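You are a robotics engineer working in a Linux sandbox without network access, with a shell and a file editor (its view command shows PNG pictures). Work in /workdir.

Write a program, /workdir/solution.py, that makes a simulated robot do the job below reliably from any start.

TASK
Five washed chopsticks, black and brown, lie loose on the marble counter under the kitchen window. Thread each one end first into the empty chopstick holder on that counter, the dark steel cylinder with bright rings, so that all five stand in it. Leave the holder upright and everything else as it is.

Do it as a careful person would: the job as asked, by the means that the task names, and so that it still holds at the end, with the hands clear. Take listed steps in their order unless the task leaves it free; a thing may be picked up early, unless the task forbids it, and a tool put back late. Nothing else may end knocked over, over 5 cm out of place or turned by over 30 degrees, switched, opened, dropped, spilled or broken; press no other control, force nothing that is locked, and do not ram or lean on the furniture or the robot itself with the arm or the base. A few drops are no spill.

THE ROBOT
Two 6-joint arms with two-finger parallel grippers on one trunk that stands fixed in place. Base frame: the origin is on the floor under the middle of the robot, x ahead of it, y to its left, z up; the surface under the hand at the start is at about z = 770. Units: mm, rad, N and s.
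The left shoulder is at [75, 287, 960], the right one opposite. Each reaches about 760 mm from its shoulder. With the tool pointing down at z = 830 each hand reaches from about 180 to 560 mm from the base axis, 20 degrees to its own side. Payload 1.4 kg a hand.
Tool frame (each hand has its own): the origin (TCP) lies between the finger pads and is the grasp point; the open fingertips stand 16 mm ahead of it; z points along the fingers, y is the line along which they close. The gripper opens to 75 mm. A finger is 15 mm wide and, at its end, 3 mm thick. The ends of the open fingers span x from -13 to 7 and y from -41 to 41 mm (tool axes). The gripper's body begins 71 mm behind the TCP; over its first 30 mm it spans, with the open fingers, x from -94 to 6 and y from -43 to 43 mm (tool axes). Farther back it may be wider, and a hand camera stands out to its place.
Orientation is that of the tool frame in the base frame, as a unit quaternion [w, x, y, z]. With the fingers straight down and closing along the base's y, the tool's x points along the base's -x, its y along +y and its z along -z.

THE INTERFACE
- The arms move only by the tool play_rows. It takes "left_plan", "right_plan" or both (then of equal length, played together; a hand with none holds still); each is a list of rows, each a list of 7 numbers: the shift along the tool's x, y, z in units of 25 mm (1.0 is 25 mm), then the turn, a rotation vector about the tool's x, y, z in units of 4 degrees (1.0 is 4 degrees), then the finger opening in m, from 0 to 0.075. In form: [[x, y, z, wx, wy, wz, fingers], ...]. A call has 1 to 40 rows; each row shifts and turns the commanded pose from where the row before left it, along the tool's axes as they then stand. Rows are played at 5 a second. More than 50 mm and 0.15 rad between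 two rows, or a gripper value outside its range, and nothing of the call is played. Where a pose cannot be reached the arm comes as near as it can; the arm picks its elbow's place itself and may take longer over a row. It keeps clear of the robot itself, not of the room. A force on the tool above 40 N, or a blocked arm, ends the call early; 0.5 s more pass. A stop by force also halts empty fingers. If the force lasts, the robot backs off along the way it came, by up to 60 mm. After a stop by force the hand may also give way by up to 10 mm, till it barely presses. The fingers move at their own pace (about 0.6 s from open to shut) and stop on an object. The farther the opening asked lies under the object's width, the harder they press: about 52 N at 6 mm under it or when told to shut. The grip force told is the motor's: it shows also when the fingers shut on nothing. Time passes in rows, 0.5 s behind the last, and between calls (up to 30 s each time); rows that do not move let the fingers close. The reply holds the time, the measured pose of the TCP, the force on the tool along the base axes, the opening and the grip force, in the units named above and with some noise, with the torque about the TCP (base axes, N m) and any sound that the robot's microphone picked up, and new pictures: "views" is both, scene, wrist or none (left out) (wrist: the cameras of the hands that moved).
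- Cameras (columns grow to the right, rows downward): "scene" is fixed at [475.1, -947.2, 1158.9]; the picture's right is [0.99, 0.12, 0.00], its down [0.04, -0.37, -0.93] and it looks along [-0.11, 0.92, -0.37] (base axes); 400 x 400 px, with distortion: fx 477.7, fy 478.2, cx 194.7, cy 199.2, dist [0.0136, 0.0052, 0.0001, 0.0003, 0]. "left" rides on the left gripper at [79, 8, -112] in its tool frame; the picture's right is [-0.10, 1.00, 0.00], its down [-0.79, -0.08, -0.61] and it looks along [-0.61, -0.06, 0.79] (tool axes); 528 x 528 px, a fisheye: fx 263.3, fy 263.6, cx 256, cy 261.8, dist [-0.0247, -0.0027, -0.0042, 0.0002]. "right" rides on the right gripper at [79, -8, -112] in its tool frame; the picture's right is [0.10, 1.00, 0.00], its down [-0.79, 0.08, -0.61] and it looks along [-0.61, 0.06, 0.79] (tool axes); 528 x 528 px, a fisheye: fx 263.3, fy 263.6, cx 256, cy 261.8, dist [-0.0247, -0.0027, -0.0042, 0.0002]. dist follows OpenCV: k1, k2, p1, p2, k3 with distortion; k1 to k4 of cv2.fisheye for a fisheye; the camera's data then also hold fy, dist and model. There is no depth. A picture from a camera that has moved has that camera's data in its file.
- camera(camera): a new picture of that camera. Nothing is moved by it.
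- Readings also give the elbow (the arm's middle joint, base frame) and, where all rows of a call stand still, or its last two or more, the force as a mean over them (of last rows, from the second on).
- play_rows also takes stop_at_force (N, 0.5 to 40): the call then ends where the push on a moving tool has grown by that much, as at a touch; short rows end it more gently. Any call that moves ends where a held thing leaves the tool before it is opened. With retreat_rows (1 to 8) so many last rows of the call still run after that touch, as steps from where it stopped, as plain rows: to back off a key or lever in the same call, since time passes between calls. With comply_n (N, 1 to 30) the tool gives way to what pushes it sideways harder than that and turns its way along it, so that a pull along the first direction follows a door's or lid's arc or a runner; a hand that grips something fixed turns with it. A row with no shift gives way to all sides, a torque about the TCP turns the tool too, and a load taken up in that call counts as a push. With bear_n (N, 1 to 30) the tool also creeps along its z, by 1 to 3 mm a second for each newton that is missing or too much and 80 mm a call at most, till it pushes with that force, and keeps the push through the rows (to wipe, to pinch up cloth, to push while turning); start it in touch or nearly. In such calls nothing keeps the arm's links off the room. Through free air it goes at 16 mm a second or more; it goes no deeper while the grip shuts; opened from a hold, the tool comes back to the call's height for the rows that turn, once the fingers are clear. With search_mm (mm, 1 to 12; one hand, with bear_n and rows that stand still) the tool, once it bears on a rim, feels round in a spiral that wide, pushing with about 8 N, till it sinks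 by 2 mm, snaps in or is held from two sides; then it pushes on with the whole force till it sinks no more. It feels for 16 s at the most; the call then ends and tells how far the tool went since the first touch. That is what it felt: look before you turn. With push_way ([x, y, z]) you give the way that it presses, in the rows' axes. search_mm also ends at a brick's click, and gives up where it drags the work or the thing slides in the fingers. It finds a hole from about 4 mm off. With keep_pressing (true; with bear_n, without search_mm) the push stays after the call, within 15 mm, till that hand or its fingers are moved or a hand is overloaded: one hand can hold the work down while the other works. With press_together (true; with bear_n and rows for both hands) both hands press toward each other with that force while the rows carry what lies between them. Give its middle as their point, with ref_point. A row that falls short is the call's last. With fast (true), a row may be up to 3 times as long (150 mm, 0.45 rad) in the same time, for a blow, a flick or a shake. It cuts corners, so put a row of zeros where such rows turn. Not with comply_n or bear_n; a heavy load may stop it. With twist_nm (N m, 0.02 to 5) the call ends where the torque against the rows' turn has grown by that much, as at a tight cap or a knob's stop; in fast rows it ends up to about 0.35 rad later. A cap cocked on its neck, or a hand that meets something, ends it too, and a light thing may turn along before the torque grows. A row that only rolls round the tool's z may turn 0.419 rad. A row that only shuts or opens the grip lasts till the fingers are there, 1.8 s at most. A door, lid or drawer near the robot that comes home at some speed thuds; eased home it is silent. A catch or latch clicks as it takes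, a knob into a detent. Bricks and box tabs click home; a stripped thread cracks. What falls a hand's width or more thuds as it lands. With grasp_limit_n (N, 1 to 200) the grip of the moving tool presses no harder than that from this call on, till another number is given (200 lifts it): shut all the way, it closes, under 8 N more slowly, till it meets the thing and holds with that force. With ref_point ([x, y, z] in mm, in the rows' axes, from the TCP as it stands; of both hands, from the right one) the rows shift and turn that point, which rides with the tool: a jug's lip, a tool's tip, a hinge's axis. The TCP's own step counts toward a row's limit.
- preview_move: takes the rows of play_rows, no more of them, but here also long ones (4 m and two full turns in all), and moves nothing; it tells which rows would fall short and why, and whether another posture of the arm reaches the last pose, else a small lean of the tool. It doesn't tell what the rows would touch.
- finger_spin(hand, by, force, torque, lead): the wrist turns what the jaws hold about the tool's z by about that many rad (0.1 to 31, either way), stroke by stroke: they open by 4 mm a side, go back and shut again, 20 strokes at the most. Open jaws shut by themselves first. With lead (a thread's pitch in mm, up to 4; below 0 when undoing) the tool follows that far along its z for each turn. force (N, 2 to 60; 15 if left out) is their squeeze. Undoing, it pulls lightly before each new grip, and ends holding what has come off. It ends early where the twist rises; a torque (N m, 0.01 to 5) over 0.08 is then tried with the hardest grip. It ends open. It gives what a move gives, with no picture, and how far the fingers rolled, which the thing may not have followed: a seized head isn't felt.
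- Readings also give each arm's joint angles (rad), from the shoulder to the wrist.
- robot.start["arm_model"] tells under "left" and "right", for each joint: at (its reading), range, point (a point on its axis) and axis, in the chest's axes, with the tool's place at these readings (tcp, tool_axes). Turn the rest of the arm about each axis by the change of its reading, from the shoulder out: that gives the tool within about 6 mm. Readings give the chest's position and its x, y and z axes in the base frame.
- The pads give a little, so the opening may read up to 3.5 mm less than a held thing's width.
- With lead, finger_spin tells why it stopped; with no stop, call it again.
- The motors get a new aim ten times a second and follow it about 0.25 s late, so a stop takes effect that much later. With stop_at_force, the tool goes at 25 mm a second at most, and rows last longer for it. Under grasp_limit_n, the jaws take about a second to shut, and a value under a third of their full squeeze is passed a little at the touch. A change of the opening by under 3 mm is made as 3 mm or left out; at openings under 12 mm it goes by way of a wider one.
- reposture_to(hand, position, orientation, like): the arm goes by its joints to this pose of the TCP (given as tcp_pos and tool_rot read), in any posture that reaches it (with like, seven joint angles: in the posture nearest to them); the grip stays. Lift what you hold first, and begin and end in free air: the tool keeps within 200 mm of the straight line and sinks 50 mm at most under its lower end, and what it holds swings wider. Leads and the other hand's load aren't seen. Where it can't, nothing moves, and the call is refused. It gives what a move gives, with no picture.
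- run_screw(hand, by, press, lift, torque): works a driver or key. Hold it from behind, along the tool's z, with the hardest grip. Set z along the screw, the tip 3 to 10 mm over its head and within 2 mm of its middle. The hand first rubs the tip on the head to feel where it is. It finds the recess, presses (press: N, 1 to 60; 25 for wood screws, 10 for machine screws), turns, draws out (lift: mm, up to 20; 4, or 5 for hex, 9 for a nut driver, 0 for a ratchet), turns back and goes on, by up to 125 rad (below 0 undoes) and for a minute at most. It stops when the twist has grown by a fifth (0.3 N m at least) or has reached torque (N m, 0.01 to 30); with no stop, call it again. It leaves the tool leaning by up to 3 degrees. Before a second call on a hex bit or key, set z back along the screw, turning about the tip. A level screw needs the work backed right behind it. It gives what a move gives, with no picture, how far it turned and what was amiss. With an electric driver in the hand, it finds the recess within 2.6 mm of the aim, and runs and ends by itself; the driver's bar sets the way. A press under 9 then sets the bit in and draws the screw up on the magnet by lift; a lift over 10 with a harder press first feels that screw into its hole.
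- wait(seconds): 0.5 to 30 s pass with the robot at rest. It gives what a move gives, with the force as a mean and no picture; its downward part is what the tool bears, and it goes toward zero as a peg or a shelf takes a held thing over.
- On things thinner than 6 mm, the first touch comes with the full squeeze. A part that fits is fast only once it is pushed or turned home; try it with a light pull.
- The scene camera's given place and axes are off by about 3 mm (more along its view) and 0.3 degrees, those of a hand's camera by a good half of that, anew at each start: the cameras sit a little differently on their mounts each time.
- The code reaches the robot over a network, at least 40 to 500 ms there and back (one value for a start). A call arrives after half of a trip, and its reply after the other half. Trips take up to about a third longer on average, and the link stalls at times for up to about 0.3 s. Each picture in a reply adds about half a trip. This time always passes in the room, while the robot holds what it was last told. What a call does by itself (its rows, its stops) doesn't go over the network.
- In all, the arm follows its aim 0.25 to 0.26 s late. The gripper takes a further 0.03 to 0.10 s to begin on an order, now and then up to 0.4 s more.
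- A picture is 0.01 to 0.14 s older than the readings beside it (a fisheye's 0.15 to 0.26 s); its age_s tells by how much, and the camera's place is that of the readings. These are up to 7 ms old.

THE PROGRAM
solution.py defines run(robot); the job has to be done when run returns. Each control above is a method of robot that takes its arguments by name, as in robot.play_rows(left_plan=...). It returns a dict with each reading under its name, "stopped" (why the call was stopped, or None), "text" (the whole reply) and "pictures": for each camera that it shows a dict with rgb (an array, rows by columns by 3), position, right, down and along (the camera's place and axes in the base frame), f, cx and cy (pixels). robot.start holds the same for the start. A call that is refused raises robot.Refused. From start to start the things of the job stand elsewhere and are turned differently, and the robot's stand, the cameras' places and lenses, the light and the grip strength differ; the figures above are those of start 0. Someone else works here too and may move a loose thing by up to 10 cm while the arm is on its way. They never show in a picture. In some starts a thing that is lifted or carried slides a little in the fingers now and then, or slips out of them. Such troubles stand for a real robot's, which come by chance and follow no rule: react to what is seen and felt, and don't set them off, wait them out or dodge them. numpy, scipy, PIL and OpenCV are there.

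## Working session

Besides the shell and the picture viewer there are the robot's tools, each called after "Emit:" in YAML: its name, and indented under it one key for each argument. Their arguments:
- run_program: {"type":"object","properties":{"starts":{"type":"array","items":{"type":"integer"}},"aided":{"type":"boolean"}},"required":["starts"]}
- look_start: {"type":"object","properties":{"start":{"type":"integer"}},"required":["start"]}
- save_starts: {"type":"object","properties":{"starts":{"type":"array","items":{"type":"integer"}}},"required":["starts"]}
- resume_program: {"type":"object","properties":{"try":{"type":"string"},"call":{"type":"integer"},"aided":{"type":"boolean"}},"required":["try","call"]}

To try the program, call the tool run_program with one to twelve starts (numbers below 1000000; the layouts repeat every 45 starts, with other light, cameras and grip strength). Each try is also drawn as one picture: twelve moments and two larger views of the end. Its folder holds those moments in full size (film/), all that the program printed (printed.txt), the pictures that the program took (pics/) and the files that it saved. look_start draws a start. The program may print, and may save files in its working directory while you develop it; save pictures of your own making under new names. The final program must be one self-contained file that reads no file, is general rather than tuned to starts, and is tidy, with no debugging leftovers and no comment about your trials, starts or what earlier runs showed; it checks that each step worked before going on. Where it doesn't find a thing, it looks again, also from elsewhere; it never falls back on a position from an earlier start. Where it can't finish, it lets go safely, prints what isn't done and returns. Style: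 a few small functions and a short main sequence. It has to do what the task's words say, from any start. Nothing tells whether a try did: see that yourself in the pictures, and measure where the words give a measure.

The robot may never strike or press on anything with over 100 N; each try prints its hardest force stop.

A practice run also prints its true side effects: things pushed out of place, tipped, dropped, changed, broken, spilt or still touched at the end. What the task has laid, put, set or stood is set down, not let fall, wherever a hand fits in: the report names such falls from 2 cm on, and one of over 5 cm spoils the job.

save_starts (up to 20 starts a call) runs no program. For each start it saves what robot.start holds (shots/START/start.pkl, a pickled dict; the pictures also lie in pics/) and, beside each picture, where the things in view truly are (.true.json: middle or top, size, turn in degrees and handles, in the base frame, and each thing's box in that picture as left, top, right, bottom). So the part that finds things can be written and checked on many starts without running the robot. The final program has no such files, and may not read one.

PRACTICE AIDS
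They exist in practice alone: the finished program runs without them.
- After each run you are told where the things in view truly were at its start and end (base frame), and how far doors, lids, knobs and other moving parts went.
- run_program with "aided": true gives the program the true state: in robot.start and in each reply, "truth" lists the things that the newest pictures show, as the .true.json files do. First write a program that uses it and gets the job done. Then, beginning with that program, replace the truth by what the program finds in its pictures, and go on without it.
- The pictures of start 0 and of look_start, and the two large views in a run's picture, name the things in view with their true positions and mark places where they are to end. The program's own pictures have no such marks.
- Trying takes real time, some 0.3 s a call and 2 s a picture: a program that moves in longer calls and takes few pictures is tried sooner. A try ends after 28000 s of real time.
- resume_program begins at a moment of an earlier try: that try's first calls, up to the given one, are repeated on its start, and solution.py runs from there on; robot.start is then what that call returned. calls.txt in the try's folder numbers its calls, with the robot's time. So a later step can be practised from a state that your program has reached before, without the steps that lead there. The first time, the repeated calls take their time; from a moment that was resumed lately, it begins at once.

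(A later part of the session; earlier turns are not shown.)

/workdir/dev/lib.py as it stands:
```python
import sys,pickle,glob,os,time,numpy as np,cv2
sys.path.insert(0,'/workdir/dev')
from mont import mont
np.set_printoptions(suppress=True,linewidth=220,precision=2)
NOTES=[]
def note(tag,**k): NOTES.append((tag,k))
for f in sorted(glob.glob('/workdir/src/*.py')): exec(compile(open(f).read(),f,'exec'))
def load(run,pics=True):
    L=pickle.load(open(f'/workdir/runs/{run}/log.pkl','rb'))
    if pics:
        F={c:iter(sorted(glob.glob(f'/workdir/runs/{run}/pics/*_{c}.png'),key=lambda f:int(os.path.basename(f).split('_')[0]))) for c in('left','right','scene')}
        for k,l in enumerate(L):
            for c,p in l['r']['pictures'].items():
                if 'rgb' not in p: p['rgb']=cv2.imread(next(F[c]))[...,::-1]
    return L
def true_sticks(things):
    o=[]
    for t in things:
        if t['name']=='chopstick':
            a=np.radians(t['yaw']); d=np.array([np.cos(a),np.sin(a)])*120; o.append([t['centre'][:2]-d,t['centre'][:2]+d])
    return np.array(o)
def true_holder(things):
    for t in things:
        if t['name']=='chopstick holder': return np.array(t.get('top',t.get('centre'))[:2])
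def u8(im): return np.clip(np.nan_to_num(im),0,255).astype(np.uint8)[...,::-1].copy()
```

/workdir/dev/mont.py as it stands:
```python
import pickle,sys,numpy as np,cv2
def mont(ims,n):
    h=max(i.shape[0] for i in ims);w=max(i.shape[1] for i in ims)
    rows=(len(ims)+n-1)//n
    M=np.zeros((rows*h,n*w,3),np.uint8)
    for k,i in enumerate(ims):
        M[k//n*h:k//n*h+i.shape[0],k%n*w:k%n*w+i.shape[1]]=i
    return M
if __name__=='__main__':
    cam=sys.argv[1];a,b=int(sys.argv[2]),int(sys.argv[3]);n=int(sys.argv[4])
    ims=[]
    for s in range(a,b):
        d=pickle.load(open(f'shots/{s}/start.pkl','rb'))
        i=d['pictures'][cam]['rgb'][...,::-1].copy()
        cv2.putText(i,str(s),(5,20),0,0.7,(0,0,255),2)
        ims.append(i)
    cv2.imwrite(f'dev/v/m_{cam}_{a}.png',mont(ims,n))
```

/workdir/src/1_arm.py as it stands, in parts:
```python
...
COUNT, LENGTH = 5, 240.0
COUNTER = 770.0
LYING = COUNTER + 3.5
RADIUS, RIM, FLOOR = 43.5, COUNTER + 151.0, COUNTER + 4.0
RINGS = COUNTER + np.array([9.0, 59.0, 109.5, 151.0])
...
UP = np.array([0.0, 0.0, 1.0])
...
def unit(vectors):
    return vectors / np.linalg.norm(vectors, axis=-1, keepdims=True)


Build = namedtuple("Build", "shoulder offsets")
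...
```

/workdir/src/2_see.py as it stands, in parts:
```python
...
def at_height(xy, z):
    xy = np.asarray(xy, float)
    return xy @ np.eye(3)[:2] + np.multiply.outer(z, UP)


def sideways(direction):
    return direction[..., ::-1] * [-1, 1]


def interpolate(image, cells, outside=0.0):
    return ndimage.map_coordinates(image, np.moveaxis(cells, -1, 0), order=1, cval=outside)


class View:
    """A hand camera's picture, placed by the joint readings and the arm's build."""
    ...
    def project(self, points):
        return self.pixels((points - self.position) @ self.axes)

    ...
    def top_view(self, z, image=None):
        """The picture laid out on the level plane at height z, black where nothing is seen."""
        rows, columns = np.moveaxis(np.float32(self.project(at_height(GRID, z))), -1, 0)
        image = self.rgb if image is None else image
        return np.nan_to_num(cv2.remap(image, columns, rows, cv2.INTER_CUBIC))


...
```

```bash
cd /workdir; cat > src/3_find.py <<'E'


# ---------------------------------------------------------------- finding things

Stick = namedtuple("Stick", "ends sight")
HOLDER_ZONE = 85.0


def behind_holder(view, spots, holder):
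    """Which spots of the counter the holder, or chopsticks standing in it, may cover."""
    heights = np.arange(COUNTER + 5, min(COUNTER + 250, view.position[2]), 10.0)
    share = (heights - COUNTER) / (view.position[2] - COUNTER)
    crossing = spots[..., None, :] + (view.position[:2] - spots)[..., None, :] * share[:, None]
    radius = np.interp(heights, [RIM, RIM + 60], [RADIUS + 4, HOLDER_ZONE])
    return (np.linalg.norm(crossing - holder, axis=-1) < radius).any(-1)


def dark_ridges(grey):
    """Spots along thin dark lines on bright ground, and the angles of the lines' normals."""
    ground = cv2.morphologyEx(grey, cv2.MORPH_CLOSE, cv2.getStructuringElement(cv2.MORPH_ELLIPSE, (15, 15)))
    dark = (1 - grey / (ground + 1)) * (ground > 0.3 * np.percentile(grey, 99))
    smooth = cv2.GaussianBlur(dark, (0, 0), 1.8)
    xx, xy, yy = (cv2.Sobel(smooth, -1, k, 2 - k)[dark > 0.18] for k in range(3))
    cells, normals = np.argwhere(dark > 0.18).astype(float), 0.5 * np.arctan2(-2 * xy, yy - xx)
    step = np.column_stack([np.cos(normals), np.sin(normals)])
    crest = interpolate(smooth, cells) >= np.maximum(interpolate(smooth, cells + step), interpolate(smooth, cells - step))
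    return CORNER + CELL * cells[crest], normals[crest]


def straight_runs(spots, normals):
    """The end points of straight runs of ridge spots, longest first."""
    angles = np.radians(np.arange(180))
    directions = np.column_stack([np.cos(angles), np.sin(angles)])
    for _ in range(30):
        which, angle = np.nonzero(np.abs(np.sin(normals[:, None] - angles)) < 0.2)
        votes = np.zeros((180, 1600))
        np.add.at(votes, (angle, np.int32((spots[which] * directions[angle]).sum(1) / CELL + 800.5)), 1)
        votes = ndimage.convolve1d(votes, [0.8, 1, 0.8])
        if votes.max() < 30:
            return
        angle, offset = np.unravel_index(votes.argmax(), votes.shape)
        normal, middle = directions[angle], directions[angle] * (offset - 800) * CELL
        for _ in range(3):
            on_line = np.flatnonzero((np.abs((spots - middle) @ normal) < 3)
                                     & (np.abs(np.sin(normals - angles[angle])) < 0.4))
            on_line = on_line[np.argsort(spots[on_line] @ sideways(normal))]
            run = max(np.split(on_line, np.flatnonzero(np.diff(spots[on_line] @ sideways(normal)) > 28) + 1), key=len)
            if len(run) < 25:
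                break
            middle = spots[run].mean(0)
            normal = np.linalg.svd(spots[run] - middle, full_matrices=False)[2][1]
        if len(run) >= 25:
            yield spots[run[[0, -1]]] - np.outer((spots[run[[0, -1]]] - middle) @ normal, normal)
        spots, normals = (np.delete(a, run if len(run) >= 25 else on_line, 0) for a in (spots, normals))


def measure_stick(grey, run, covered):
    """The ends of the chopstick that a run belongs to, or None if it is something else."""
    length, along = np.linalg.norm(run[1] - run[0]), unit(run[1] - run[0])
    steps, across = np.arange(-30, length + 30), np.arange(-10.0, 11.0)
    line = run[0] + steps[:, None] * along
    strip = interpolate(grey, (line[:, None] + across[:, None] * sideways(along) - CORNER) / CELL)
    ground = np.minimum(strip[:, 0], strip[:, -1]) + 1
    dark = 1 - strip / ground[:, None]
    inside = (steps > 0) & (steps < length)
    contrast, ink = np.median(dark[inside, 10]), np.median(dark[inside].clip(0).sum(1))
    level = np.median(ground[inside])
    ends, free = [], []
    for order in (slice(None, None, -1), slice(None)):
        core = dark[order, 10][-50:]
        last = np.argmax(np.cumsum(core - np.median(core[:15]) / 2)[:40])
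        ends.append(line[order][-50:][last])
        beyond = slice(last + 4, last + 11)
        free.append(strip[order, 10][-50:][beyond].min() > 0.62 * level and not covered(line[order][-50:][beyond]).any())
    length = np.linalg.norm(ends[1] - ends[0])
    note('run', ends=np.array(ends), length=length, contrast=contrast, ink=ink, free=free, level=level / np.percentile(grey, 99))
    if contrast < 0.3 or ink < 1.8 or not 90 < length < LENGTH + 20 or not any(free):
        return None
    if all(free):
        return np.mean(ends, 0) + np.outer([-0.5, 0.5], along * LENGTH) if length > LENGTH - 20 else None
    return np.array([ends[0], ends[0] + along * LENGTH] if free[0] else [ends[1], ends[1] - along * LENGTH])


def find_sticks(view, holder):
    """Chopsticks lying on the counter, each with the distance that it was seen from."""
    def covered(spots):
        return behind_holder(view, spots, holder)

    grey = cv2.GaussianBlur(view.top_view(LYING).mean(-1), (0, 0), 0.7)
    spots, normals = dark_ridges(grey)
    seen = ~covered(spots)
    found = (measure_stick(grey, run, covered) for run in straight_runs(spots[seen], normals[seen]))
    return [Stick(ends, np.linalg.norm(at_height(ends.mean(0), LYING) - view.position))
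            for ends in found if ends is not None]


def holder_likeness(view, shade, places, slack):
    """How well dark sides between bright rings show at each place (x, y, height error)."""
    toward = at_height(unit(view.position[:2] - places[:, :2]), 0.0)
    across = np.cross(UP, toward)

    def look(ahead, aside, heights):
        offsets = np.multiply.outer(ahead, toward) + np.multiply.outer(aside, across) + places
        points = offsets + np.multiply.outer(heights, UP)[:, None, None]
        return np.ma.masked_invalid(interpolate(shade, view.project(points), np.nan))

    angles = np.radians([-50, -30, -10, 10, 30, 50])
    face = RADIUS * np.cos(angles), RADIUS * np.sin(angles)
    rings = look(*face, RINGS) - look(*face, RINGS + [8, 8, 8, -8]) / 2 - look(*face, RINGS + [14, -8, -8, -14]) / 2
    bands = (RINGS[:-1, None] + [14, 28]).ravel()
    flank = np.array([-1.0, 1.0])
    near = np.full(2, RADIUS ** 2 / np.linalg.norm(view.position[:2] - places[:, :2].mean(0)))
    half = np.sqrt(RADIUS ** 2 - near ** 2)
    edges = look(near, flank * (half + slack), bands) - look(near, flank * (half - slack), bands)
    ring_score = rings.clip(-0.5, 0.8).mean(1).filled(0.0).sum(0) / np.maximum(rings.count(1).astype(bool).sum(0), 2)
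    edge_score = (edges.clip(-0.5, 0.8).filled(0.0).sum(0) / np.maximum(edges.count(0), 2)).mean(0)
    return ring_score + edge_score


def find_holder(view, around, reach):
    """The holder's place within reach of a point, and how well it shows there."""
    shade = np.log(view.rgb.mean(-1) + 12)
    best = at_height(around, 0.0)
    for span, step, heights, slack in ((reach, 4, [0], 6), (12, 2, [-6, -3, 0, 3, 6], 4), (3, 1, [-1, 0, 1], 3)):
        shifts = np.arange(-span, span + 1, step)
        places = best + np.array(list(product(shifts, shifts, heights)))
        scores = holder_likeness(view, shade, places, slack) - (places[:, 2] / 20) ** 2
        best = places[scores.argmax()]
    note('holder', best=best, score=scores.max())
    return best[:2], scores.max()


def map_counter(views):
    """Where the counter is bare, and each cell's distance from the coloured things standing on it."""
    bare = coloured = np.zeros(GRID.shape[:2], bool)
    for view in views:
        top = cv2.GaussianBlur(view.top_view(COUNTER), (0, 0), 2)
        light = top.mean(-1) > 0.4 * np.percentile(top.mean(-1), 99)
        top /= np.median(top[light], 0)
        tinted = np.ptp(top, axis=-1) > 0.25 * top.max(-1) + 0.03
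        bare, coloured = bare | light & ~tinted, coloured | tinted
    front = np.argmax(bare.mean(1) > 0.4)
    things = ndimage.minimum_filter(coloured & ~bare, 15)
    things[:front + 20] = False
    return bare, CELL * (ndimage.distance_transform_edt(~things) - 7)
E
cat >> dev/lib.py <<'E'
def cal_views(s):
    L=load(f'006_start{s}'); E,P=pickle.load(open('/workdir/dev/E.pkl','rb'))[s]; E={k:Build(*b) for k,b in E.items()}
    V=[View(c,l['r'],E[c]) for l in L for c in l['r']['pictures'] if c!='scene']
    return L,V,E
def seg_dist(P,e):
    d=e[1]-e[0]; t=np.clip((P-e[0])@d/(d@d),0,1); return np.linalg.norm(P-e[0]-t[...,None]*d,axis=-1)
def px(p): return tuple(int(round(x)) for x in ((np.array(p)[:2]-CORNER)/CELL)[::-1])
E
cat > /tmp/a.py <<'E'
exec(open('dev/lib.py').read())
R=[];ims=[]
for s in [2,4,5,7,12,17,21,26]:
    L,V,E=cal_views(s); T=true_sticks(L[0]['r']['truth']); H=true_holder(L[0]['r']['truth']); line=[];hl=[]
    for k,v in enumerate(V):
        NOTES.clear(); t=time.time(); st=find_sticks(v,H)
        for _,n in NOTES:
            ok=min(seg_dist(n['ends'],e).max() for e in T)<25
            R.append((ok,n['length'],n['contrast'],n['ink'],sum(n['free']),n['level'],s,k,*n['ends'].mean(0)))
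        err=[min(min(np.abs(x.ends-e).max(),np.abs(x.ends[::-1]-e).max()) for e in T) for x in st]
        line.append(','.join('%.0f'%e for e in err))
        p,sc=find_holder(v,np.array([620,0.]),240); hl.append('%.0f/%.2f'%(np.linalg.norm(p-H),sc))
    print(s,' | '.join(line)); print('   H',' '.join(hl),'%.1fs'%(time.time()-t))
    bare,dist=map_counter(V); im=u8(V[5].top_view(770)); im[dist<0,2]=255; im[~bare,0]=200; ims.append(cv2.resize(im,None,fx=.45,fy=.45,interpolation=cv2.INTER_AREA))
R=np.array(R); g=R[(R[:,0]==1)&(R[:,1]>90)]; print('true pct',np.percentile(g[:,[2,3,5]],[0,2,10,50],axis=0).T)
b=R[(R[:,0]==0)&(R[:,1]>90)&(R[:,2]>.28)&(R[:,3]>1.5)&(R[:,4]>0)]; print(b[:,1:])
cv2.imwrite('dev/v/a.png',mont(ims,4))
E
python3 /tmp/a.py
```

```text
2 2,3 | 441,3 | 1,3,2 | 2,3,1 | 7,6 | 6,9,5,8,3 | 2,2 | 6,6 | 5,4,3,3 | 8,8,14,15,14,420
   H 280/0.32 192/0.41 3/1.33 2/1.27 6/1.21 5/0.97 84/0.61 4/1.25 5/1.25 14/1.23 0.4s
4 2,3,4,265,3,4 | 4,10,8,3 | 2,1 | 2,2,1 | 5,7,3 | 6,13,4,4 | 3,2 | 3 | 7,5 | 6,7,10,4,2
   H 383/0.46 308/0.37 133/0.59 4/1.26 5/1.34 7/1.35 1/1.06 3/1.19 4/1.10 7/1.21 0.3s
5 4,4,471 | 7,4,1,8 | 3,2,2,453 | 1,1 | 6,6 | 8,4,4,3,8,411 | 2,3 | 3,3 | 4,4,4,4,4 | 13,11,5,15,3
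   H 362/0.34 266/0.31 4/1.32 2/1.30 5/1.33 5/0.90 1/1.33 2/1.08 5/1.15 41/0.45 0.3s
7 2,3,3,2,9,417 | 3,4,4,4 | 1,2,1 | 2,1,3 | 5 | 2,3,1,9 | 2,2 | 3,6 | 6 | 5,7,15,4,7,365
   H 189/0.41 11/0.95 301/0.46 2/1.06 2/1.07 4/1.12 241/0.47 211/1.20 2/1.06 9/1.30 0.3s
12 4,5,5 | 6,4,6 | 2,4,3 | 6,5,5 | 4,9,4,4 | 2,4,3,8,5 | 2,1,2 | 5,4 | 4,4,3 | 11,7,13,6,11
   H 215/0.31 309/0.35 3/1.47 4/1.42 6/1.35 200/0.39 1/1.04 6/1.37 3/1.29 12/1.01 0.3s
17 2,6,3,346 | 8,17,229 | 4,5,2 | 3,4,5 | 6,7,7 | 3,7,1,4,6,343 | 6,4,1 | 6,5,184 | 5,6,5 | 7,7,13,8,10,350
   H 72/0.38 6/1.50 5/1.18 3/1.43 5/1.36 3/1.42 5/0.94 6/1.11 1/1.01 13/0.83 0.2s
21 2,3 | 5,7,4 | 1,4,3,422 | 2,3,3 | 2,3,6 | 4,2,3,11,9,346 | 5,4 | 7,8 | 7,6,8,2 | 6,6,13,17,12
   H 213/0.39 287/0.45 4/1.46 3/1.35 5/1.28 23/0.54 4/1.00 9/1.26 4/1.25 18/0.66 0.3s
26 3,4,424 | 6,3,3,8 | 4,5,4 | 1,3,4 | 12,13,5 | 3,12,11,3,4 | 3,3 | 5,5 | 3,3,3,3 | 6,6,10,12,11
   H 236/0.56 157/0.37 6/1.37 4/1.32 9/1.34 29/0.72 2/1.11 1/1.52 3/1.49 12/1.50 0.3s
true pct [[-77.34   0.47   0.54   0.63]
 [  1.92   3.23   4.14   5.34]
 [  0.     0.49   0.57   0.72]]
[[ 152.      0.36    3.91    1.      0.39    2.      1.    695.23 -592.82]
 [ 100.      0.32    1.93    2.      0.34    2.      1.    252.47  437.42]
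 [ 118.      0.3     2.9     1.      0.52    2.      5.    347.01  622.62]
 [ 113.      0.29    2.42    1.      0.94    2.      9.    413.51 -602.5 ]
 [  95.      0.46    4.57    1.      0.34    2.      9.    572.6  -561.29]
 [ 140.      0.34    3.48    1.      0.35    4.      0.    676.04  409.55]
 [ 141.      0.3     3.07    2.      0.46    4.      5.    349.    523.56]
 [  97.      0.4     4.2     1.      0.33    5.      0.    575.1  -552.6 ]
 [ 118.      0.32    2.8     2.      0.46    5.      1.    341.5   618.76]
 [ 118.      0.44    4.51    1.      0.68    5.      2.    841.81 -592.  ]
 [ 229.      0.29    2.82    2.      0.67    5.      4.    540.51 -550.5 ]
 [ 106.      0.33    3.17    1.      0.43    5.      5.    356.02  623.58]
 [ 107.      0.34    2.97    2.      0.34    5.      9.    576.89 -562.28]
 [ 299.      0.36    2.39    1.      1.      7.      0.    414.49 -440.  ]
 [ 139.      0.34    2.29    1.      0.32    7.      0.    450.53  540.15]
 [ 128.      0.28    3.06    2.      0.49    7.      5.    347.53  573.7 ]
 [  93.      0.5     5.99    1.      0.31    7.      9.    575.61 -612.3 ]
 [ 107.      0.3     2.67    2.      0.5    12.      1.    338.5   513.35]
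 [ 419.      0.28    1.76    2.      0.66   12.      5.    530.    606.68]
 [ 144.      0.31    3.1     2.      0.48   12.      5.    347.01  519.05]
 [ 100.      0.4     4.07    1.      0.29   17.      0.    576.54 -605.43]
 [ 157.      0.7     4.41    1.      0.24   17.      1.    256.33  276.96]
 [ 131.      0.33    3.23    1.      0.61   17.      5.    350.5   567.64]
 [  94.      0.35    2.36    1.      1.     17.      7.    312.51 -442.95]
 [ 121.      0.4     4.24    1.      0.31   17.      9.    586.45 -609.59]
 [ 119.      0.3     2.93    2.      0.46   21.      1.    342.5   562.39]
 [  90.      0.35    3.83    1.      0.68   21.      2.    856.34 -614.  ]
 [ 134.      0.32    3.25    1.      0.5    21.      5.    348.01  569.58]
 [ 117.      0.43    5.31    1.      0.29   26.      0.    641.56 -608.75]
 [ 119.      0.29    2.81    2.      0.51   26.      1.    396.01  565.55]
 [ 144.      0.29    3.02    2.      0.5    26.      5.    399.    573.32]]
```

View /workdir/dev/v/a.png

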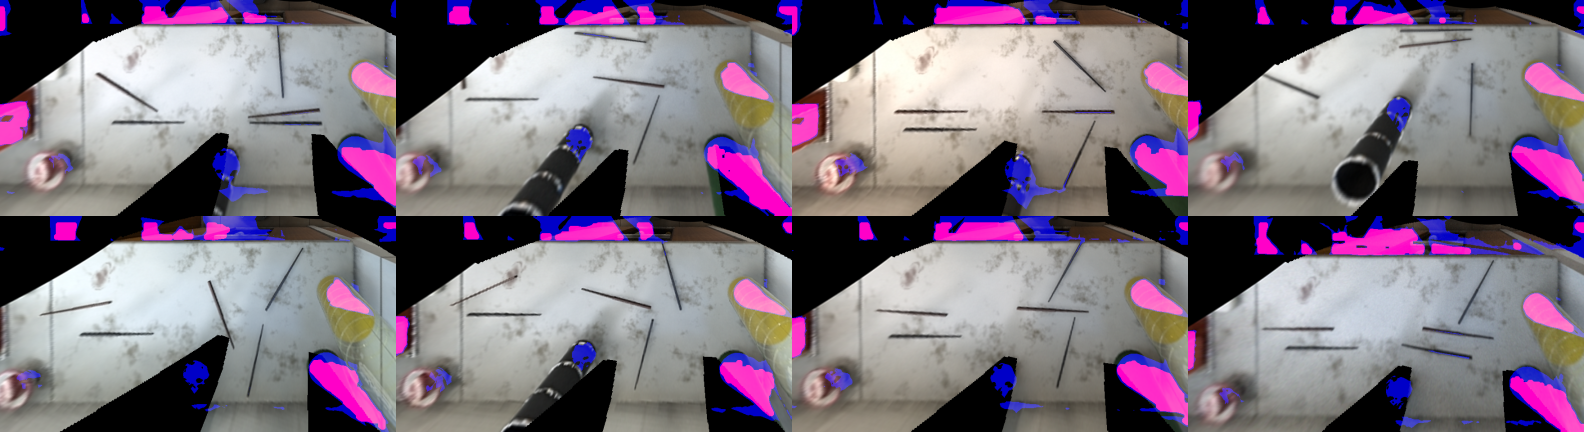

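```bash
cd /workdir; ls -la . src dev runs; cat src/1_arm.py
```

```text
.:
total 40
drwxr-xr-x  8 agent agent 4096 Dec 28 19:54 .
drwxr-xr-x 22 root  root  4096 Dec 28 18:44 ..
drwxr-xr-x  3 agent agent 4096 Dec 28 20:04 dev
drwxr-xr-x  2 agent agent 4096 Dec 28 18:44 pics
drwxr-xr-x 14 agent agent 4096 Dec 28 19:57 runs
drwxr-xr-x 32 agent agent 4096 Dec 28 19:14 shots
-rw-r--r--  1 agent agent 5807 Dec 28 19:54 solution.py
drwxr-xr-x  2 agent agent 4096 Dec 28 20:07 src
drwxr-xr-x  3 agent agent 4096 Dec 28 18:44 start0

dev:
total 168
drwxr-xr-x 3 agent agent  4096 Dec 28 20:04 .
drwxr-xr-x 8 agent agent  4096 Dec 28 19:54 ..
-rw-r--r-- 1 agent agent 15205 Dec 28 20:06 E.pkl
-rw-r--r-- 1 agent agent  3820 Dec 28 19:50 cal.py
-rw-r--r-- 1 agent agent  3249 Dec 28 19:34 det.py
-rw-r--r-- 1 agent agent  1907 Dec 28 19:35 fitm.py
-rw-r--r-- 1 agent agent  1959 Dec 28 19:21 geo.py
-rw-r--r-- 1 agent agent  1883 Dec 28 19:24 kin.py
-rw-r--r-- 1 agent agent  1639 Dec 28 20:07 lib.py
-rw-r--r-- 1 agent agent   233 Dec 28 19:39 mk.sh
-rw-r--r-- 1 agent agent   668 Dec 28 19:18 mont.py
-rw-r--r-- 1 agent agent   928 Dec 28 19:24 p1.py
-rw-r--r-- 1 agent agent  1792 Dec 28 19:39 p2.py
-rw-r--r-- 1 agent agent  1151 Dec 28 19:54 p3.py
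-rw-r--r-- 1 agent agent 41272 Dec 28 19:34 pnp.pkl
-rw-r--r-- 1 agent agent  2265 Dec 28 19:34 pnp.py
-rw-r--r-- 1 agent agent  1911 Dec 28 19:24 probe_common.py
-rw-r--r-- 1 agent agent 35352 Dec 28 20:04 true.pkl
-rw-r--r-- 1 agent agent  1822 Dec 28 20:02 truecal.py
drwxr-xr-x 2 agent agent  4096 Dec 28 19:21 v
-rw-r--r-- 1 agent agent   775 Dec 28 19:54 wrap.py

runs:
total 56
drwxr-xr-x 14 agent agent 4096 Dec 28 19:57 .
drwxr-xr-x  8 agent agent 4096 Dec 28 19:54 ..
drwxr-xr-x  4 agent agent 4096 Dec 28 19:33 003_start0
drwxr-xr-x  4 agent agent 4096 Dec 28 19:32 003_start3
drwxr-xr-x  4 agent agent 4096 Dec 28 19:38 004_start0
drwxr-xr-x  4 agent agent 4096 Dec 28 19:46 005_start0
drwxr-xr-x  4 agent agent 4096 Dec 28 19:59 006_start12
drwxr-xr-x  4 agent agent 4096 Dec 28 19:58 006_start17
drwxr-xr-x  4 agent agent 4096 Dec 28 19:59 006_start2
drwxr-xr-x  4 agent agent 4096 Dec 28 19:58 006_start21
drwxr-xr-x  4 agent agent 4096 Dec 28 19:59 006_start26
drwxr-xr-x  4 agent agent 4096 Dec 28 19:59 006_start4
drwxr-xr-x  4 agent agent 4096 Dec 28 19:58 006_start5
drwxr-xr-x  4 agent agent 4096 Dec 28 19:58 006_start7

src:
total 28
drwxr-xr-x 2 agent agent 4096 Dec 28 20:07 .
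drwxr-xr-x 8 agent agent 4096 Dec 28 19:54 ..
-rw-r--r-- 1 agent agent 4065 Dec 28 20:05 1_arm.py
-rw-r--r-- 1 agent agent 6778 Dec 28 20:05 2_see.py
-rw-r--r-- 1 agent agent 7849 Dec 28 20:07 3_find.py
"""Thread five chopsticks from the counter into their holder, one at a time.

The hand cameras first calibrate the arms on the marble's pattern. Each chopstick is then
pinched near one end, turned upright, lowered to the holder's floor and let go leaning away
from the hands. Lengths are in mm, angles in rad, places in the base frame.
"""
from collections import namedtuple
from itertools import combinations, product

import cv2
import numpy as np
from scipy import ndimage
from scipy.optimize import least_squares
from scipy.spatial.transform import Rotation

COUNT, LENGTH = 5, 240.0
COUNTER = 770.0
LYING = COUNTER + 3.5
RADIUS, RIM, FLOOR = 43.5, COUNTER + 151.0, COUNTER + 4.0
RINGS = COUNTER + np.array([9.0, 59.0, 109.5, 151.0])

SIGN = {"left": 1.0, "right": -1.0}
OTHER = {"left": "right", "right": "left"}
UPPER_ARM, FOREARM, FOREARM_BEND, WRIST_LINK = 264.0, 252.2, 0.2402, 73.8
WRIST_TO_TCP = np.array([44.0, 0.0, 166.4])
LOW = np.array([-1.6, -1.536, 0.24, -1.536, -1.536, -2.059])
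HIGH = np.array([1.6, 2.059, 3.054, 1.536, 1.536, 2.059])
UP = np.array([0.0, 0.0, 1.0])


class Setback(Exception):
    """A step did not work out; the job goes on from a new look."""


# ---------------------------------------------------------------- kinematics

def turn(axis, angle):
    """Rotation matrices about the x, y or z axis."""
    vectors = np.multiply.outer(angle, np.eye(3)["xyz".index(axis)])
    return Rotation.from_rotvec(vectors.reshape(-1, 3)).as_matrix().reshape(vectors.shape + (3,))


def apply(matrices, vectors):
    return np.einsum("...ij,...j->...i", matrices, vectors)


def unit(vectors):
    return vectors / np.linalg.norm(vectors, axis=-1, keepdims=True)


Build = namedtuple("Build", "shoulder offsets")
Links = namedtuple("Links", "elbow forearm_end wrist wrist_axes tcp axes")


def nominal(side):
    """The arm as its readings have it; calibration gives the true shoulder and joint offsets."""
    return Build(np.array([60.0, 300.0 * SIGN[side], 960.0]), np.zeros(6))


def forward(build, q):
    """The arm's links at joint readings: heading, three pitches, wrist yaw and roll."""
    q = np.moveaxis(q + build.offsets, -1, 0)
    heading = turn("z", q[0])
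    elbow = build.shoulder + 20 * heading[..., 0] + UPPER_ARM * (heading @ turn("y", q[1]))[..., 2]
    end = elbow + FOREARM * (heading @ turn("y", q[1] + q[2] - FOREARM_BEND))[..., 2]
    wrist_axes = heading @ turn("y", q[1] + q[2] + q[3])
    wrist = end + WRIST_LINK * wrist_axes[..., 2]
    axes = wrist_axes @ turn("x", q[4]) @ turn("z", q[5])
    return Links(elbow, end, wrist, wrist_axes, wrist + axes @ WRIST_TO_TCP, axes)


def inverse(build, tcp, axes):
    """Joint readings for tool poses, NaN where the arm is too short."""
    x, y, z = np.moveaxis(tcp - axes @ WRIST_TO_TCP - build.shoulder, -1, 0)
    heading = np.arctan2(y, x)
    m = turn("z", -heading) @ axes
    pitch = np.arctan2(m[..., 0, 2], m[..., 2, 2]) % (2 * np.pi)
    r, z = np.hypot(x, y) - 20 - WRIST_LINK * np.sin(pitch), z - WRIST_LINK * np.cos(pitch)
    cosine = (r * r + z * z - UPPER_ARM ** 2 - FOREARM ** 2) / (2 * UPPER_ARM * FOREARM)
    bend = np.arccos(np.where(np.abs(cosine) < 1, cosine, np.nan))
    lift = np.arctan2(r, z) - np.arctan2(FOREARM * np.sin(bend), UPPER_ARM + FOREARM * np.cos(bend))
    bend = bend + FOREARM_BEND
    return np.stack([heading, lift, bend, pitch - lift - bend,
                     -np.arcsin(np.clip(m[..., 1, 2], -1, 1)),
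                     np.arctan2(m[..., 1, 0], m[..., 1, 1])], -1) - build.offsets


def joint_room(q):
    """How far postures are from the nearest joint limit; negative if out of reach."""
    return np.nan_to_num(np.minimum(q - LOW, HIGH - q).min(-1), nan=-1.0)


def aimed(heading, pitch, roll=0.0):
    """Tool axes for a heading, a pitch from straight up, and a roll."""
    return turn("z", heading) @ turn("y", pitch) @ turn("z", roll)


def read_joints(reply, side):
    j, s = reply[side + "_joint angles"], -SIGN[side]
    return np.array([s * j[0], j[1], j[3], j[4], s * (j[5] - np.pi / 2), s * j[6]])
```

```bash
cd /workdir; cat src/2_see.py src/3_find.py
```

```text
# ---------------------------------------------------------------- pictures

CELL, CORNER = 1.5, np.array([180.0, -660.0])
GRID = CORNER + CELL * np.stack(np.mgrid[:480, :880], -1)


def at_height(xy, z):
    xy = np.asarray(xy, float)
    return xy @ np.eye(3)[:2] + np.multiply.outer(z, UP)


def sideways(direction):
    return direction[..., ::-1] * [-1, 1]


def interpolate(image, cells, outside=0.0):
    return ndimage.map_coordinates(image, np.moveaxis(cells, -1, 0), order=1, cval=outside)


class View:
    """A hand camera's picture, placed by the joint readings and the arm's build."""

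    def __init__(self, side, reply, build):
        self.side, self.lens = side, reply["pictures"][side]
        self.q = read_joints(reply, side)
        hand = forward(nominal(side), self.q)
        self.mount = (self.lens["position"] - hand.tcp) @ hand.axes
        self.mount_axes = hand.axes.T @ np.column_stack([self.lens[k] for k in ("right", "down", "along")])
        self.position, self.axes = self.pose(build)
        self.rgb = self.lens["rgb"].astype(np.float32)
        self.hide_gripper(reply[side + "_gripper_width"])

    def pose(self, build):
        hand = forward(build, self.q)
        return hand.tcp + hand.axes @ self.mount, hand.axes @ self.mount_axes

    def pixels(self, rays):
        """Row and column at which rays, given in the camera's axes, meet the fisheye picture."""
        lens = self.lens
        off_axis = np.hypot(rays[..., 0], rays[..., 1]) + 1e-9
        angle = np.minimum(np.arctan2(off_axis, rays[..., 2]), 1.4)
        scale = angle * np.polyval([*lens["dist"][::-1], 1], angle ** 2) / off_axis
        return rays[..., 1::-1] * scale[..., None] * [lens["fy"], lens["f"]] + [lens["cy"], lens["cx"]]

    def project(self, points):
        return self.pixels((points - self.position) @ self.axes)

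    def outline(self, pixels):
        mask = np.zeros(self.rgb.shape[:2], np.uint8)
        cv2.fillConvexPoly(mask, cv2.convexHull(pixels[:, ::-1].astype(np.int32)), 1)
        return cv2.dilate(mask, np.ones((7, 7), np.uint8)) > 0

    def hide_gripper(self, opening):
        """Blank out the hand itself and the dark corners outside the lens."""
        finger = np.array([[7, 0, 17], [7, 5, 17], [-13, 0, 17], [7, 30, -48], [7, 30, -66],
                           [7, 0, -66], [-70, 0, -52]]) + [0, opening / 2, 0]
        body = np.array(list(product((7, -94), (-50, 0, 50), (-55, -250))))
        for part in (finger, finger * [1, -1, 1], body):
            self.rgb[self.outline(self.pixels((part - self.mount) @ self.mount_axes))] = np.nan
        rows, columns = np.indices(self.rgb.shape[:2])
        self.rgb[np.hypot(rows - self.lens["cy"], columns - self.lens["cx"]) > 1.03 * self.lens["f"]] = np.nan

    def top_view(self, z, image=None):
        """The picture laid out on the level plane at height z, black where nothing is seen."""
        rows, columns = np.moveaxis(np.float32(self.project(at_height(GRID, z))), -1, 0)
        image = self.rgb if image is None else image
        return np.nan_to_num(cv2.remap(image, columns, rows, cv2.INTER_CUBIC))


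# ---------------------------------------------------------------- calibration

OFFSET_SPREAD = np.radians([0.5, 0.25, 0.25, 3.0, 2.5, 3.0])
JOINT_PLAY = np.radians([0.1, 0.1, 0.15, 0.3, 0.3, 0.3])
FINGERTIP_SPREAD = 2.5


def marble_features(view):
    grey = view.top_view(COUNTER).mean(-1)
    pattern = np.clip(128 + 500 * (grey / (cv2.GaussianBlur(grey, (0, 0), 10) + 1) - 1), 0, 255)
    bright = ndimage.uniform_filter(grey, 9) > 0.4 * np.percentile(grey, 99)
    near = np.linalg.norm(GRID - view.position[:2], axis=-1) < 2 * (view.position[2] - COUNTER)
    usable = ndimage.minimum_filter(bright & near, 11)
    spots, looks = cv2.SIFT_create(1500, contrastThreshold=0.02).detectAndCompute(np.uint8(pattern), np.uint8(usable))
    return CORNER + CELL * np.array([s.pt[::-1] for s in spots]).reshape(-1, 2), looks


def shared_spots(first, second):
    """Up to 30 spots of the marble as each of two views places them, or None."""
    if min(len(first[0]), len(second[0])) < 15:
        return None
    close = np.uint8(np.linalg.norm(first[0][:, None] - second[0], axis=-1) < 150)
    pairs = [(m[0].queryIdx, m[0].trainIdx) for m in cv2.BFMatcher().knnMatch(first[1], second[1], 2, close)
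             if len(m) == 2 and m[0].distance < 0.8 * m[1].distance]
    if len(pairs) < 15:
        return None
    a, b = (features[0][index] for features, index in zip((first, second), np.array(pairs).T))
    agreeing = np.flatnonzero(cv2.findHomography(a, b, cv2.RANSAC, 2.5)[1])
    chosen = agreeing[::len(agreeing) // 30 + 1]
    return (a[chosen], b[chosen]) if len(agreeing) >= 18 else None


def trial_build(side, x):
    """A build from nine standard scores. Pointing down, the fingertips lie close to their reading."""
    read = nominal(side)
    q = inverse(read, read.shoulder + [330, -40 * SIGN[side], -120], aimed(0.0, np.pi))
    offsets = x[:6] * OFFSET_SPREAD
    drift = forward(Build(read.shoulder, offsets), q).tcp - forward(read, q).tcp
    return Build(read.shoulder - drift + x[6:] * FINGERTIP_SPREAD, offsets)


def calibrate(views):
    """Each arm's true build, such that all views agree on where the marble's spots lie."""
    features = [marble_features(view) for view in views]
    links = []
    for i, j in combinations(range(len(views)), 2):
        spots = shared_spots(features[i], features[j])
        if spots:
            rays = [unit((at_height(xy, COUNTER) - views[k].position) @ views[k].axes) for xy, k in zip(spots, (i, j))]
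            links.append((i, j, *rays))

    def builds_and_poses(x):
        builds = {side: trial_build(side, part) for side, part in zip(SIGN, x[:18].reshape(2, 9))}
        return builds, [view.pose(Build(builds[view.side].shoulder, builds[view.side].offsets + play * JOINT_PLAY))
                        for view, play in zip(views, x[18:].reshape(-1, 6))]

    def misfit(x, softness):
        poses, parts = builds_and_poses(x)[1], [x]
        for i, j, seen_i, seen_j in links:
            rays = seen_i @ poses[i][1].T
            spots = poses[i][0] + rays * (COUNTER - poses[i][0][2]) / rays[:, 2:]
            miss = (unit((spots - poses[j][0]) @ poses[j][1]) - seen_j) / 0.004
            parts.append((miss / np.sqrt(1 + (miss ** 2).sum(1, keepdims=True) / softness ** 2)).ravel())
        return np.concatenate(parts)

    x = np.zeros(18 + 6 * len(views))
    for softness in (30, 8, 2):
        x = least_squares(misfit, x, args=(softness,), max_nfev=12).x
    builds, poses = builds_and_poses(x)
    for view, pose in zip(views, poses):
        view.position, view.axes = pose
    note('cal', links=[(i, j, len(a)) for i, j, a, _ in links], x=x)
    return builds


# ---------------------------------------------------------------- finding things

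Stick = namedtuple("Stick", "ends sight")
HOLDER_ZONE = 85.0


def behind_holder(view, spots, holder):
    """Which spots of the counter the holder, or chopsticks standing in it, may cover."""
    heights = np.arange(COUNTER + 5, min(COUNTER + 250, view.position[2]), 10.0)
    share = (heights - COUNTER) / (view.position[2] - COUNTER)
    crossing = spots[..., None, :] + (view.position[:2] - spots)[..., None, :] * share[:, None]
    radius = np.interp(heights, [RIM, RIM + 60], [RADIUS + 4, HOLDER_ZONE])
    return (np.linalg.norm(crossing - holder, axis=-1) < radius).any(-1)


def dark_ridges(grey):
    """Spots along thin dark lines on bright ground, and the angles of the lines' normals."""
    ground = cv2.morphologyEx(grey, cv2.MORPH_CLOSE, cv2.getStructuringElement(cv2.MORPH_ELLIPSE, (15, 15)))
    dark = (1 - grey / (ground + 1)) * (ground > 0.3 * np.percentile(grey, 99))
    smooth = cv2.GaussianBlur(dark, (0, 0), 1.8)
    xx, xy, yy = (cv2.Sobel(smooth, -1, k, 2 - k)[dark > 0.18] for k in range(3))
    cells, normals = np.argwhere(dark > 0.18).astype(float), 0.5 * np.arctan2(-2 * xy, yy - xx)
    step = np.column_stack([np.cos(normals), np.sin(normals)])
    crest = interpolate(smooth, cells) >= np.maximum(interpolate(smooth, cells + step), interpolate(smooth, cells - step))
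    return CORNER + CELL * cells[crest], normals[crest]


def straight_runs(spots, normals):
    """The end points of straight runs of ridge spots, longest first."""
    angles = np.radians(np.arange(180))
    directions = np.column_stack([np.cos(angles), np.sin(angles)])
    for _ in range(30):
        which, angle = np.nonzero(np.abs(np.sin(normals[:, None] - angles)) < 0.2)
        votes = np.zeros((180, 1600))
        np.add.at(votes, (angle, np.int32((spots[which] * directions[angle]).sum(1) / CELL + 800.5)), 1)
        votes = ndimage.convolve1d(votes, [0.8, 1, 0.8])
        if votes.max() < 30:
            return
        angle, offset = np.unravel_index(votes.argmax(), votes.shape)
        normal, middle = directions[angle], directions[angle] * (offset - 800) * CELL
        for _ in range(3):
            on_line = np.flatnonzero((np.abs((spots - middle) @ normal) < 3)
                                     & (np.abs(np.sin(normals - angles[angle])) < 0.4))
            on_line = on_line[np.argsort(spots[on_line] @ sideways(normal))]
            run = max(np.split(on_line, np.flatnonzero(np.diff(spots[on_line] @ sideways(normal)) > 28) + 1), key=len)
            if len(run) < 25:
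                break
            middle = spots[run].mean(0)
            normal = np.linalg.svd(spots[run] - middle, full_matrices=False)[2][1]
        if len(run) >= 25:
            yield spots[run[[0, -1]]] - np.outer((spots[run[[0, -1]]] - middle) @ normal, normal)
        spots, normals = (np.delete(a, run if len(run) >= 25 else on_line, 0) for a in (spots, normals))


def measure_stick(grey, run, covered):
    """The ends of the chopstick that a run belongs to, or None if it is something else."""
    length, along = np.linalg.norm(run[1] - run[0]), unit(run[1] - run[0])
    steps, across = np.arange(-30, length + 30), np.arange(-10.0, 11.0)
    line = run[0] + steps[:, None] * along
    strip = interpolate(grey, (line[:, None] + across[:, None] * sideways(along) - CORNER) / CELL)
    ground = np.minimum(strip[:, 0], strip[:, -1]) + 1
    dark = 1 - strip / ground[:, None]
    inside = (steps > 0) & (steps < length)
    contrast, ink = np.median(dark[inside, 10]), np.median(dark[inside].clip(0).sum(1))
    level = np.median(ground[inside])
    ends, free = [], []
    for order in (slice(None, None, -1), slice(None)):
        core = dark[order, 10][-50:]
        last = np.argmax(np.cumsum(core - np.median(core[:15]) / 2)[:40])
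        ends.append(line[order][-50:][last])
        beyond = slice(last + 4, last + 11)
        free.append(strip[order, 10][-50:][beyond].min() > 0.62 * level and not covered(line[order][-50:][beyond]).any())
    length = np.linalg.norm(ends[1] - ends[0])
    note('run', ends=np.array(ends), length=length, contrast=contrast, ink=ink, free=free, level=level / np.percentile(grey, 99))
    if contrast < 0.3 or ink < 1.8 or not 90 < length < LENGTH + 20 or not any(free):
        return None
    if all(free):
        return np.mean(ends, 0) + np.outer([-0.5, 0.5], along * LENGTH) if length > LENGTH - 20 else None
    return np.array([ends[0], ends[0] + along * LENGTH] if free[0] else [ends[1], ends[1] - along * LENGTH])


def find_sticks(view, holder):
    """Chopsticks lying on the counter, each with the distance that it was seen from."""
    def covered(spots):
        return behind_holder(view, spots, holder)

    grey = cv2.GaussianBlur(view.top_view(LYING).mean(-1), (0, 0), 0.7)
    spots, normals = dark_ridges(grey)
    seen = ~covered(spots)
    found = (measure_stick(grey, run, covered) for run in straight_runs(spots[seen], normals[seen]))
    return [Stick(ends, np.linalg.norm(at_height(ends.mean(0), LYING) - view.position))
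            for ends in found if ends is not None]


def holder_likeness(view, shade, places, slack):
    """How well dark sides between bright rings show at each place (x, y, height error)."""
    toward = at_height(unit(view.position[:2] - places[:, :2]), 0.0)
    across = np.cross(UP, toward)

    def look(ahead, aside, heights):
        offsets = np.multiply.outer(ahead, toward) + np.multiply.outer(aside, across) + places
        points = offsets + np.multiply.outer(heights, UP)[:, None, None]
        return np.ma.masked_invalid(interpolate(shade, view.project(points), np.nan))

    angles = np.radians([-50, -30, -10, 10, 30, 50])
    face = RADIUS * np.cos(angles), RADIUS * np.sin(angles)
    rings = look(*face, RINGS) - look(*face, RINGS + [8, 8, 8, -8]) / 2 - look(*face, RINGS + [14, -8, -8, -14]) / 2
    bands = (RINGS[:-1, None] + [14, 28]).ravel()
    flank = np.array([-1.0, 1.0])
    near = np.full(2, RADIUS ** 2 / np.linalg.norm(view.position[:2] - places[:, :2].mean(0)))
    half = np.sqrt(RADIUS ** 2 - near ** 2)
    edges = look(near, flank * (half + slack), bands) - look(near, flank * (half - slack), bands)
    ring_score = rings.clip(-0.5, 0.8).mean(1).filled(0.0).sum(0) / np.maximum(rings.count(1).astype(bool).sum(0), 2)
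    edge_score = (edges.clip(-0.5, 0.8).filled(0.0).sum(0) / np.maximum(edges.count(0), 2)).mean(0)
    return ring_score + edge_score


def find_holder(view, around, reach):
    """The holder's place within reach of a point, and how well it shows there."""
    shade = np.log(view.rgb.mean(-1) + 12)
    best = at_height(around, 0.0)
    for span, step, heights, slack in ((reach, 4, [0], 6), (12, 2, [-6, -3, 0, 3, 6], 4), (3, 1, [-1, 0, 1], 3)):
        shifts = np.arange(-span, span + 1, step)
        places = best + np.array(list(product(shifts, shifts, heights)))
        scores = holder_likeness(view, shade, places, slack) - (places[:, 2] / 20) ** 2
        best = places[scores.argmax()]
    note('holder', best=best, score=scores.max())
    return best[:2], scores.max()


def map_counter(views):
    """Where the counter is bare, and each cell's distance from the coloured things standing on it."""
    bare = coloured = np.zeros(GRID.shape[:2], bool)
    for view in views:
        top = cv2.GaussianBlur(view.top_view(COUNTER), (0, 0), 2)
        light = top.mean(-1) > 0.4 * np.percentile(top.mean(-1), 99)
        top /= np.median(top[light], 0)
        tinted = np.ptp(top, axis=-1) > 0.25 * top.max(-1) + 0.03
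        bare, coloured = bare | light & ~tinted, coloured | tinted
    front = np.argmax(bare.mean(1) > 0.4)
    things = ndimage.minimum_filter(coloured & ~bare, 15)
    things[:front + 20] = False
    return bare, CELL * (ndimage.distance_transform_edt(~things) - 7)
```

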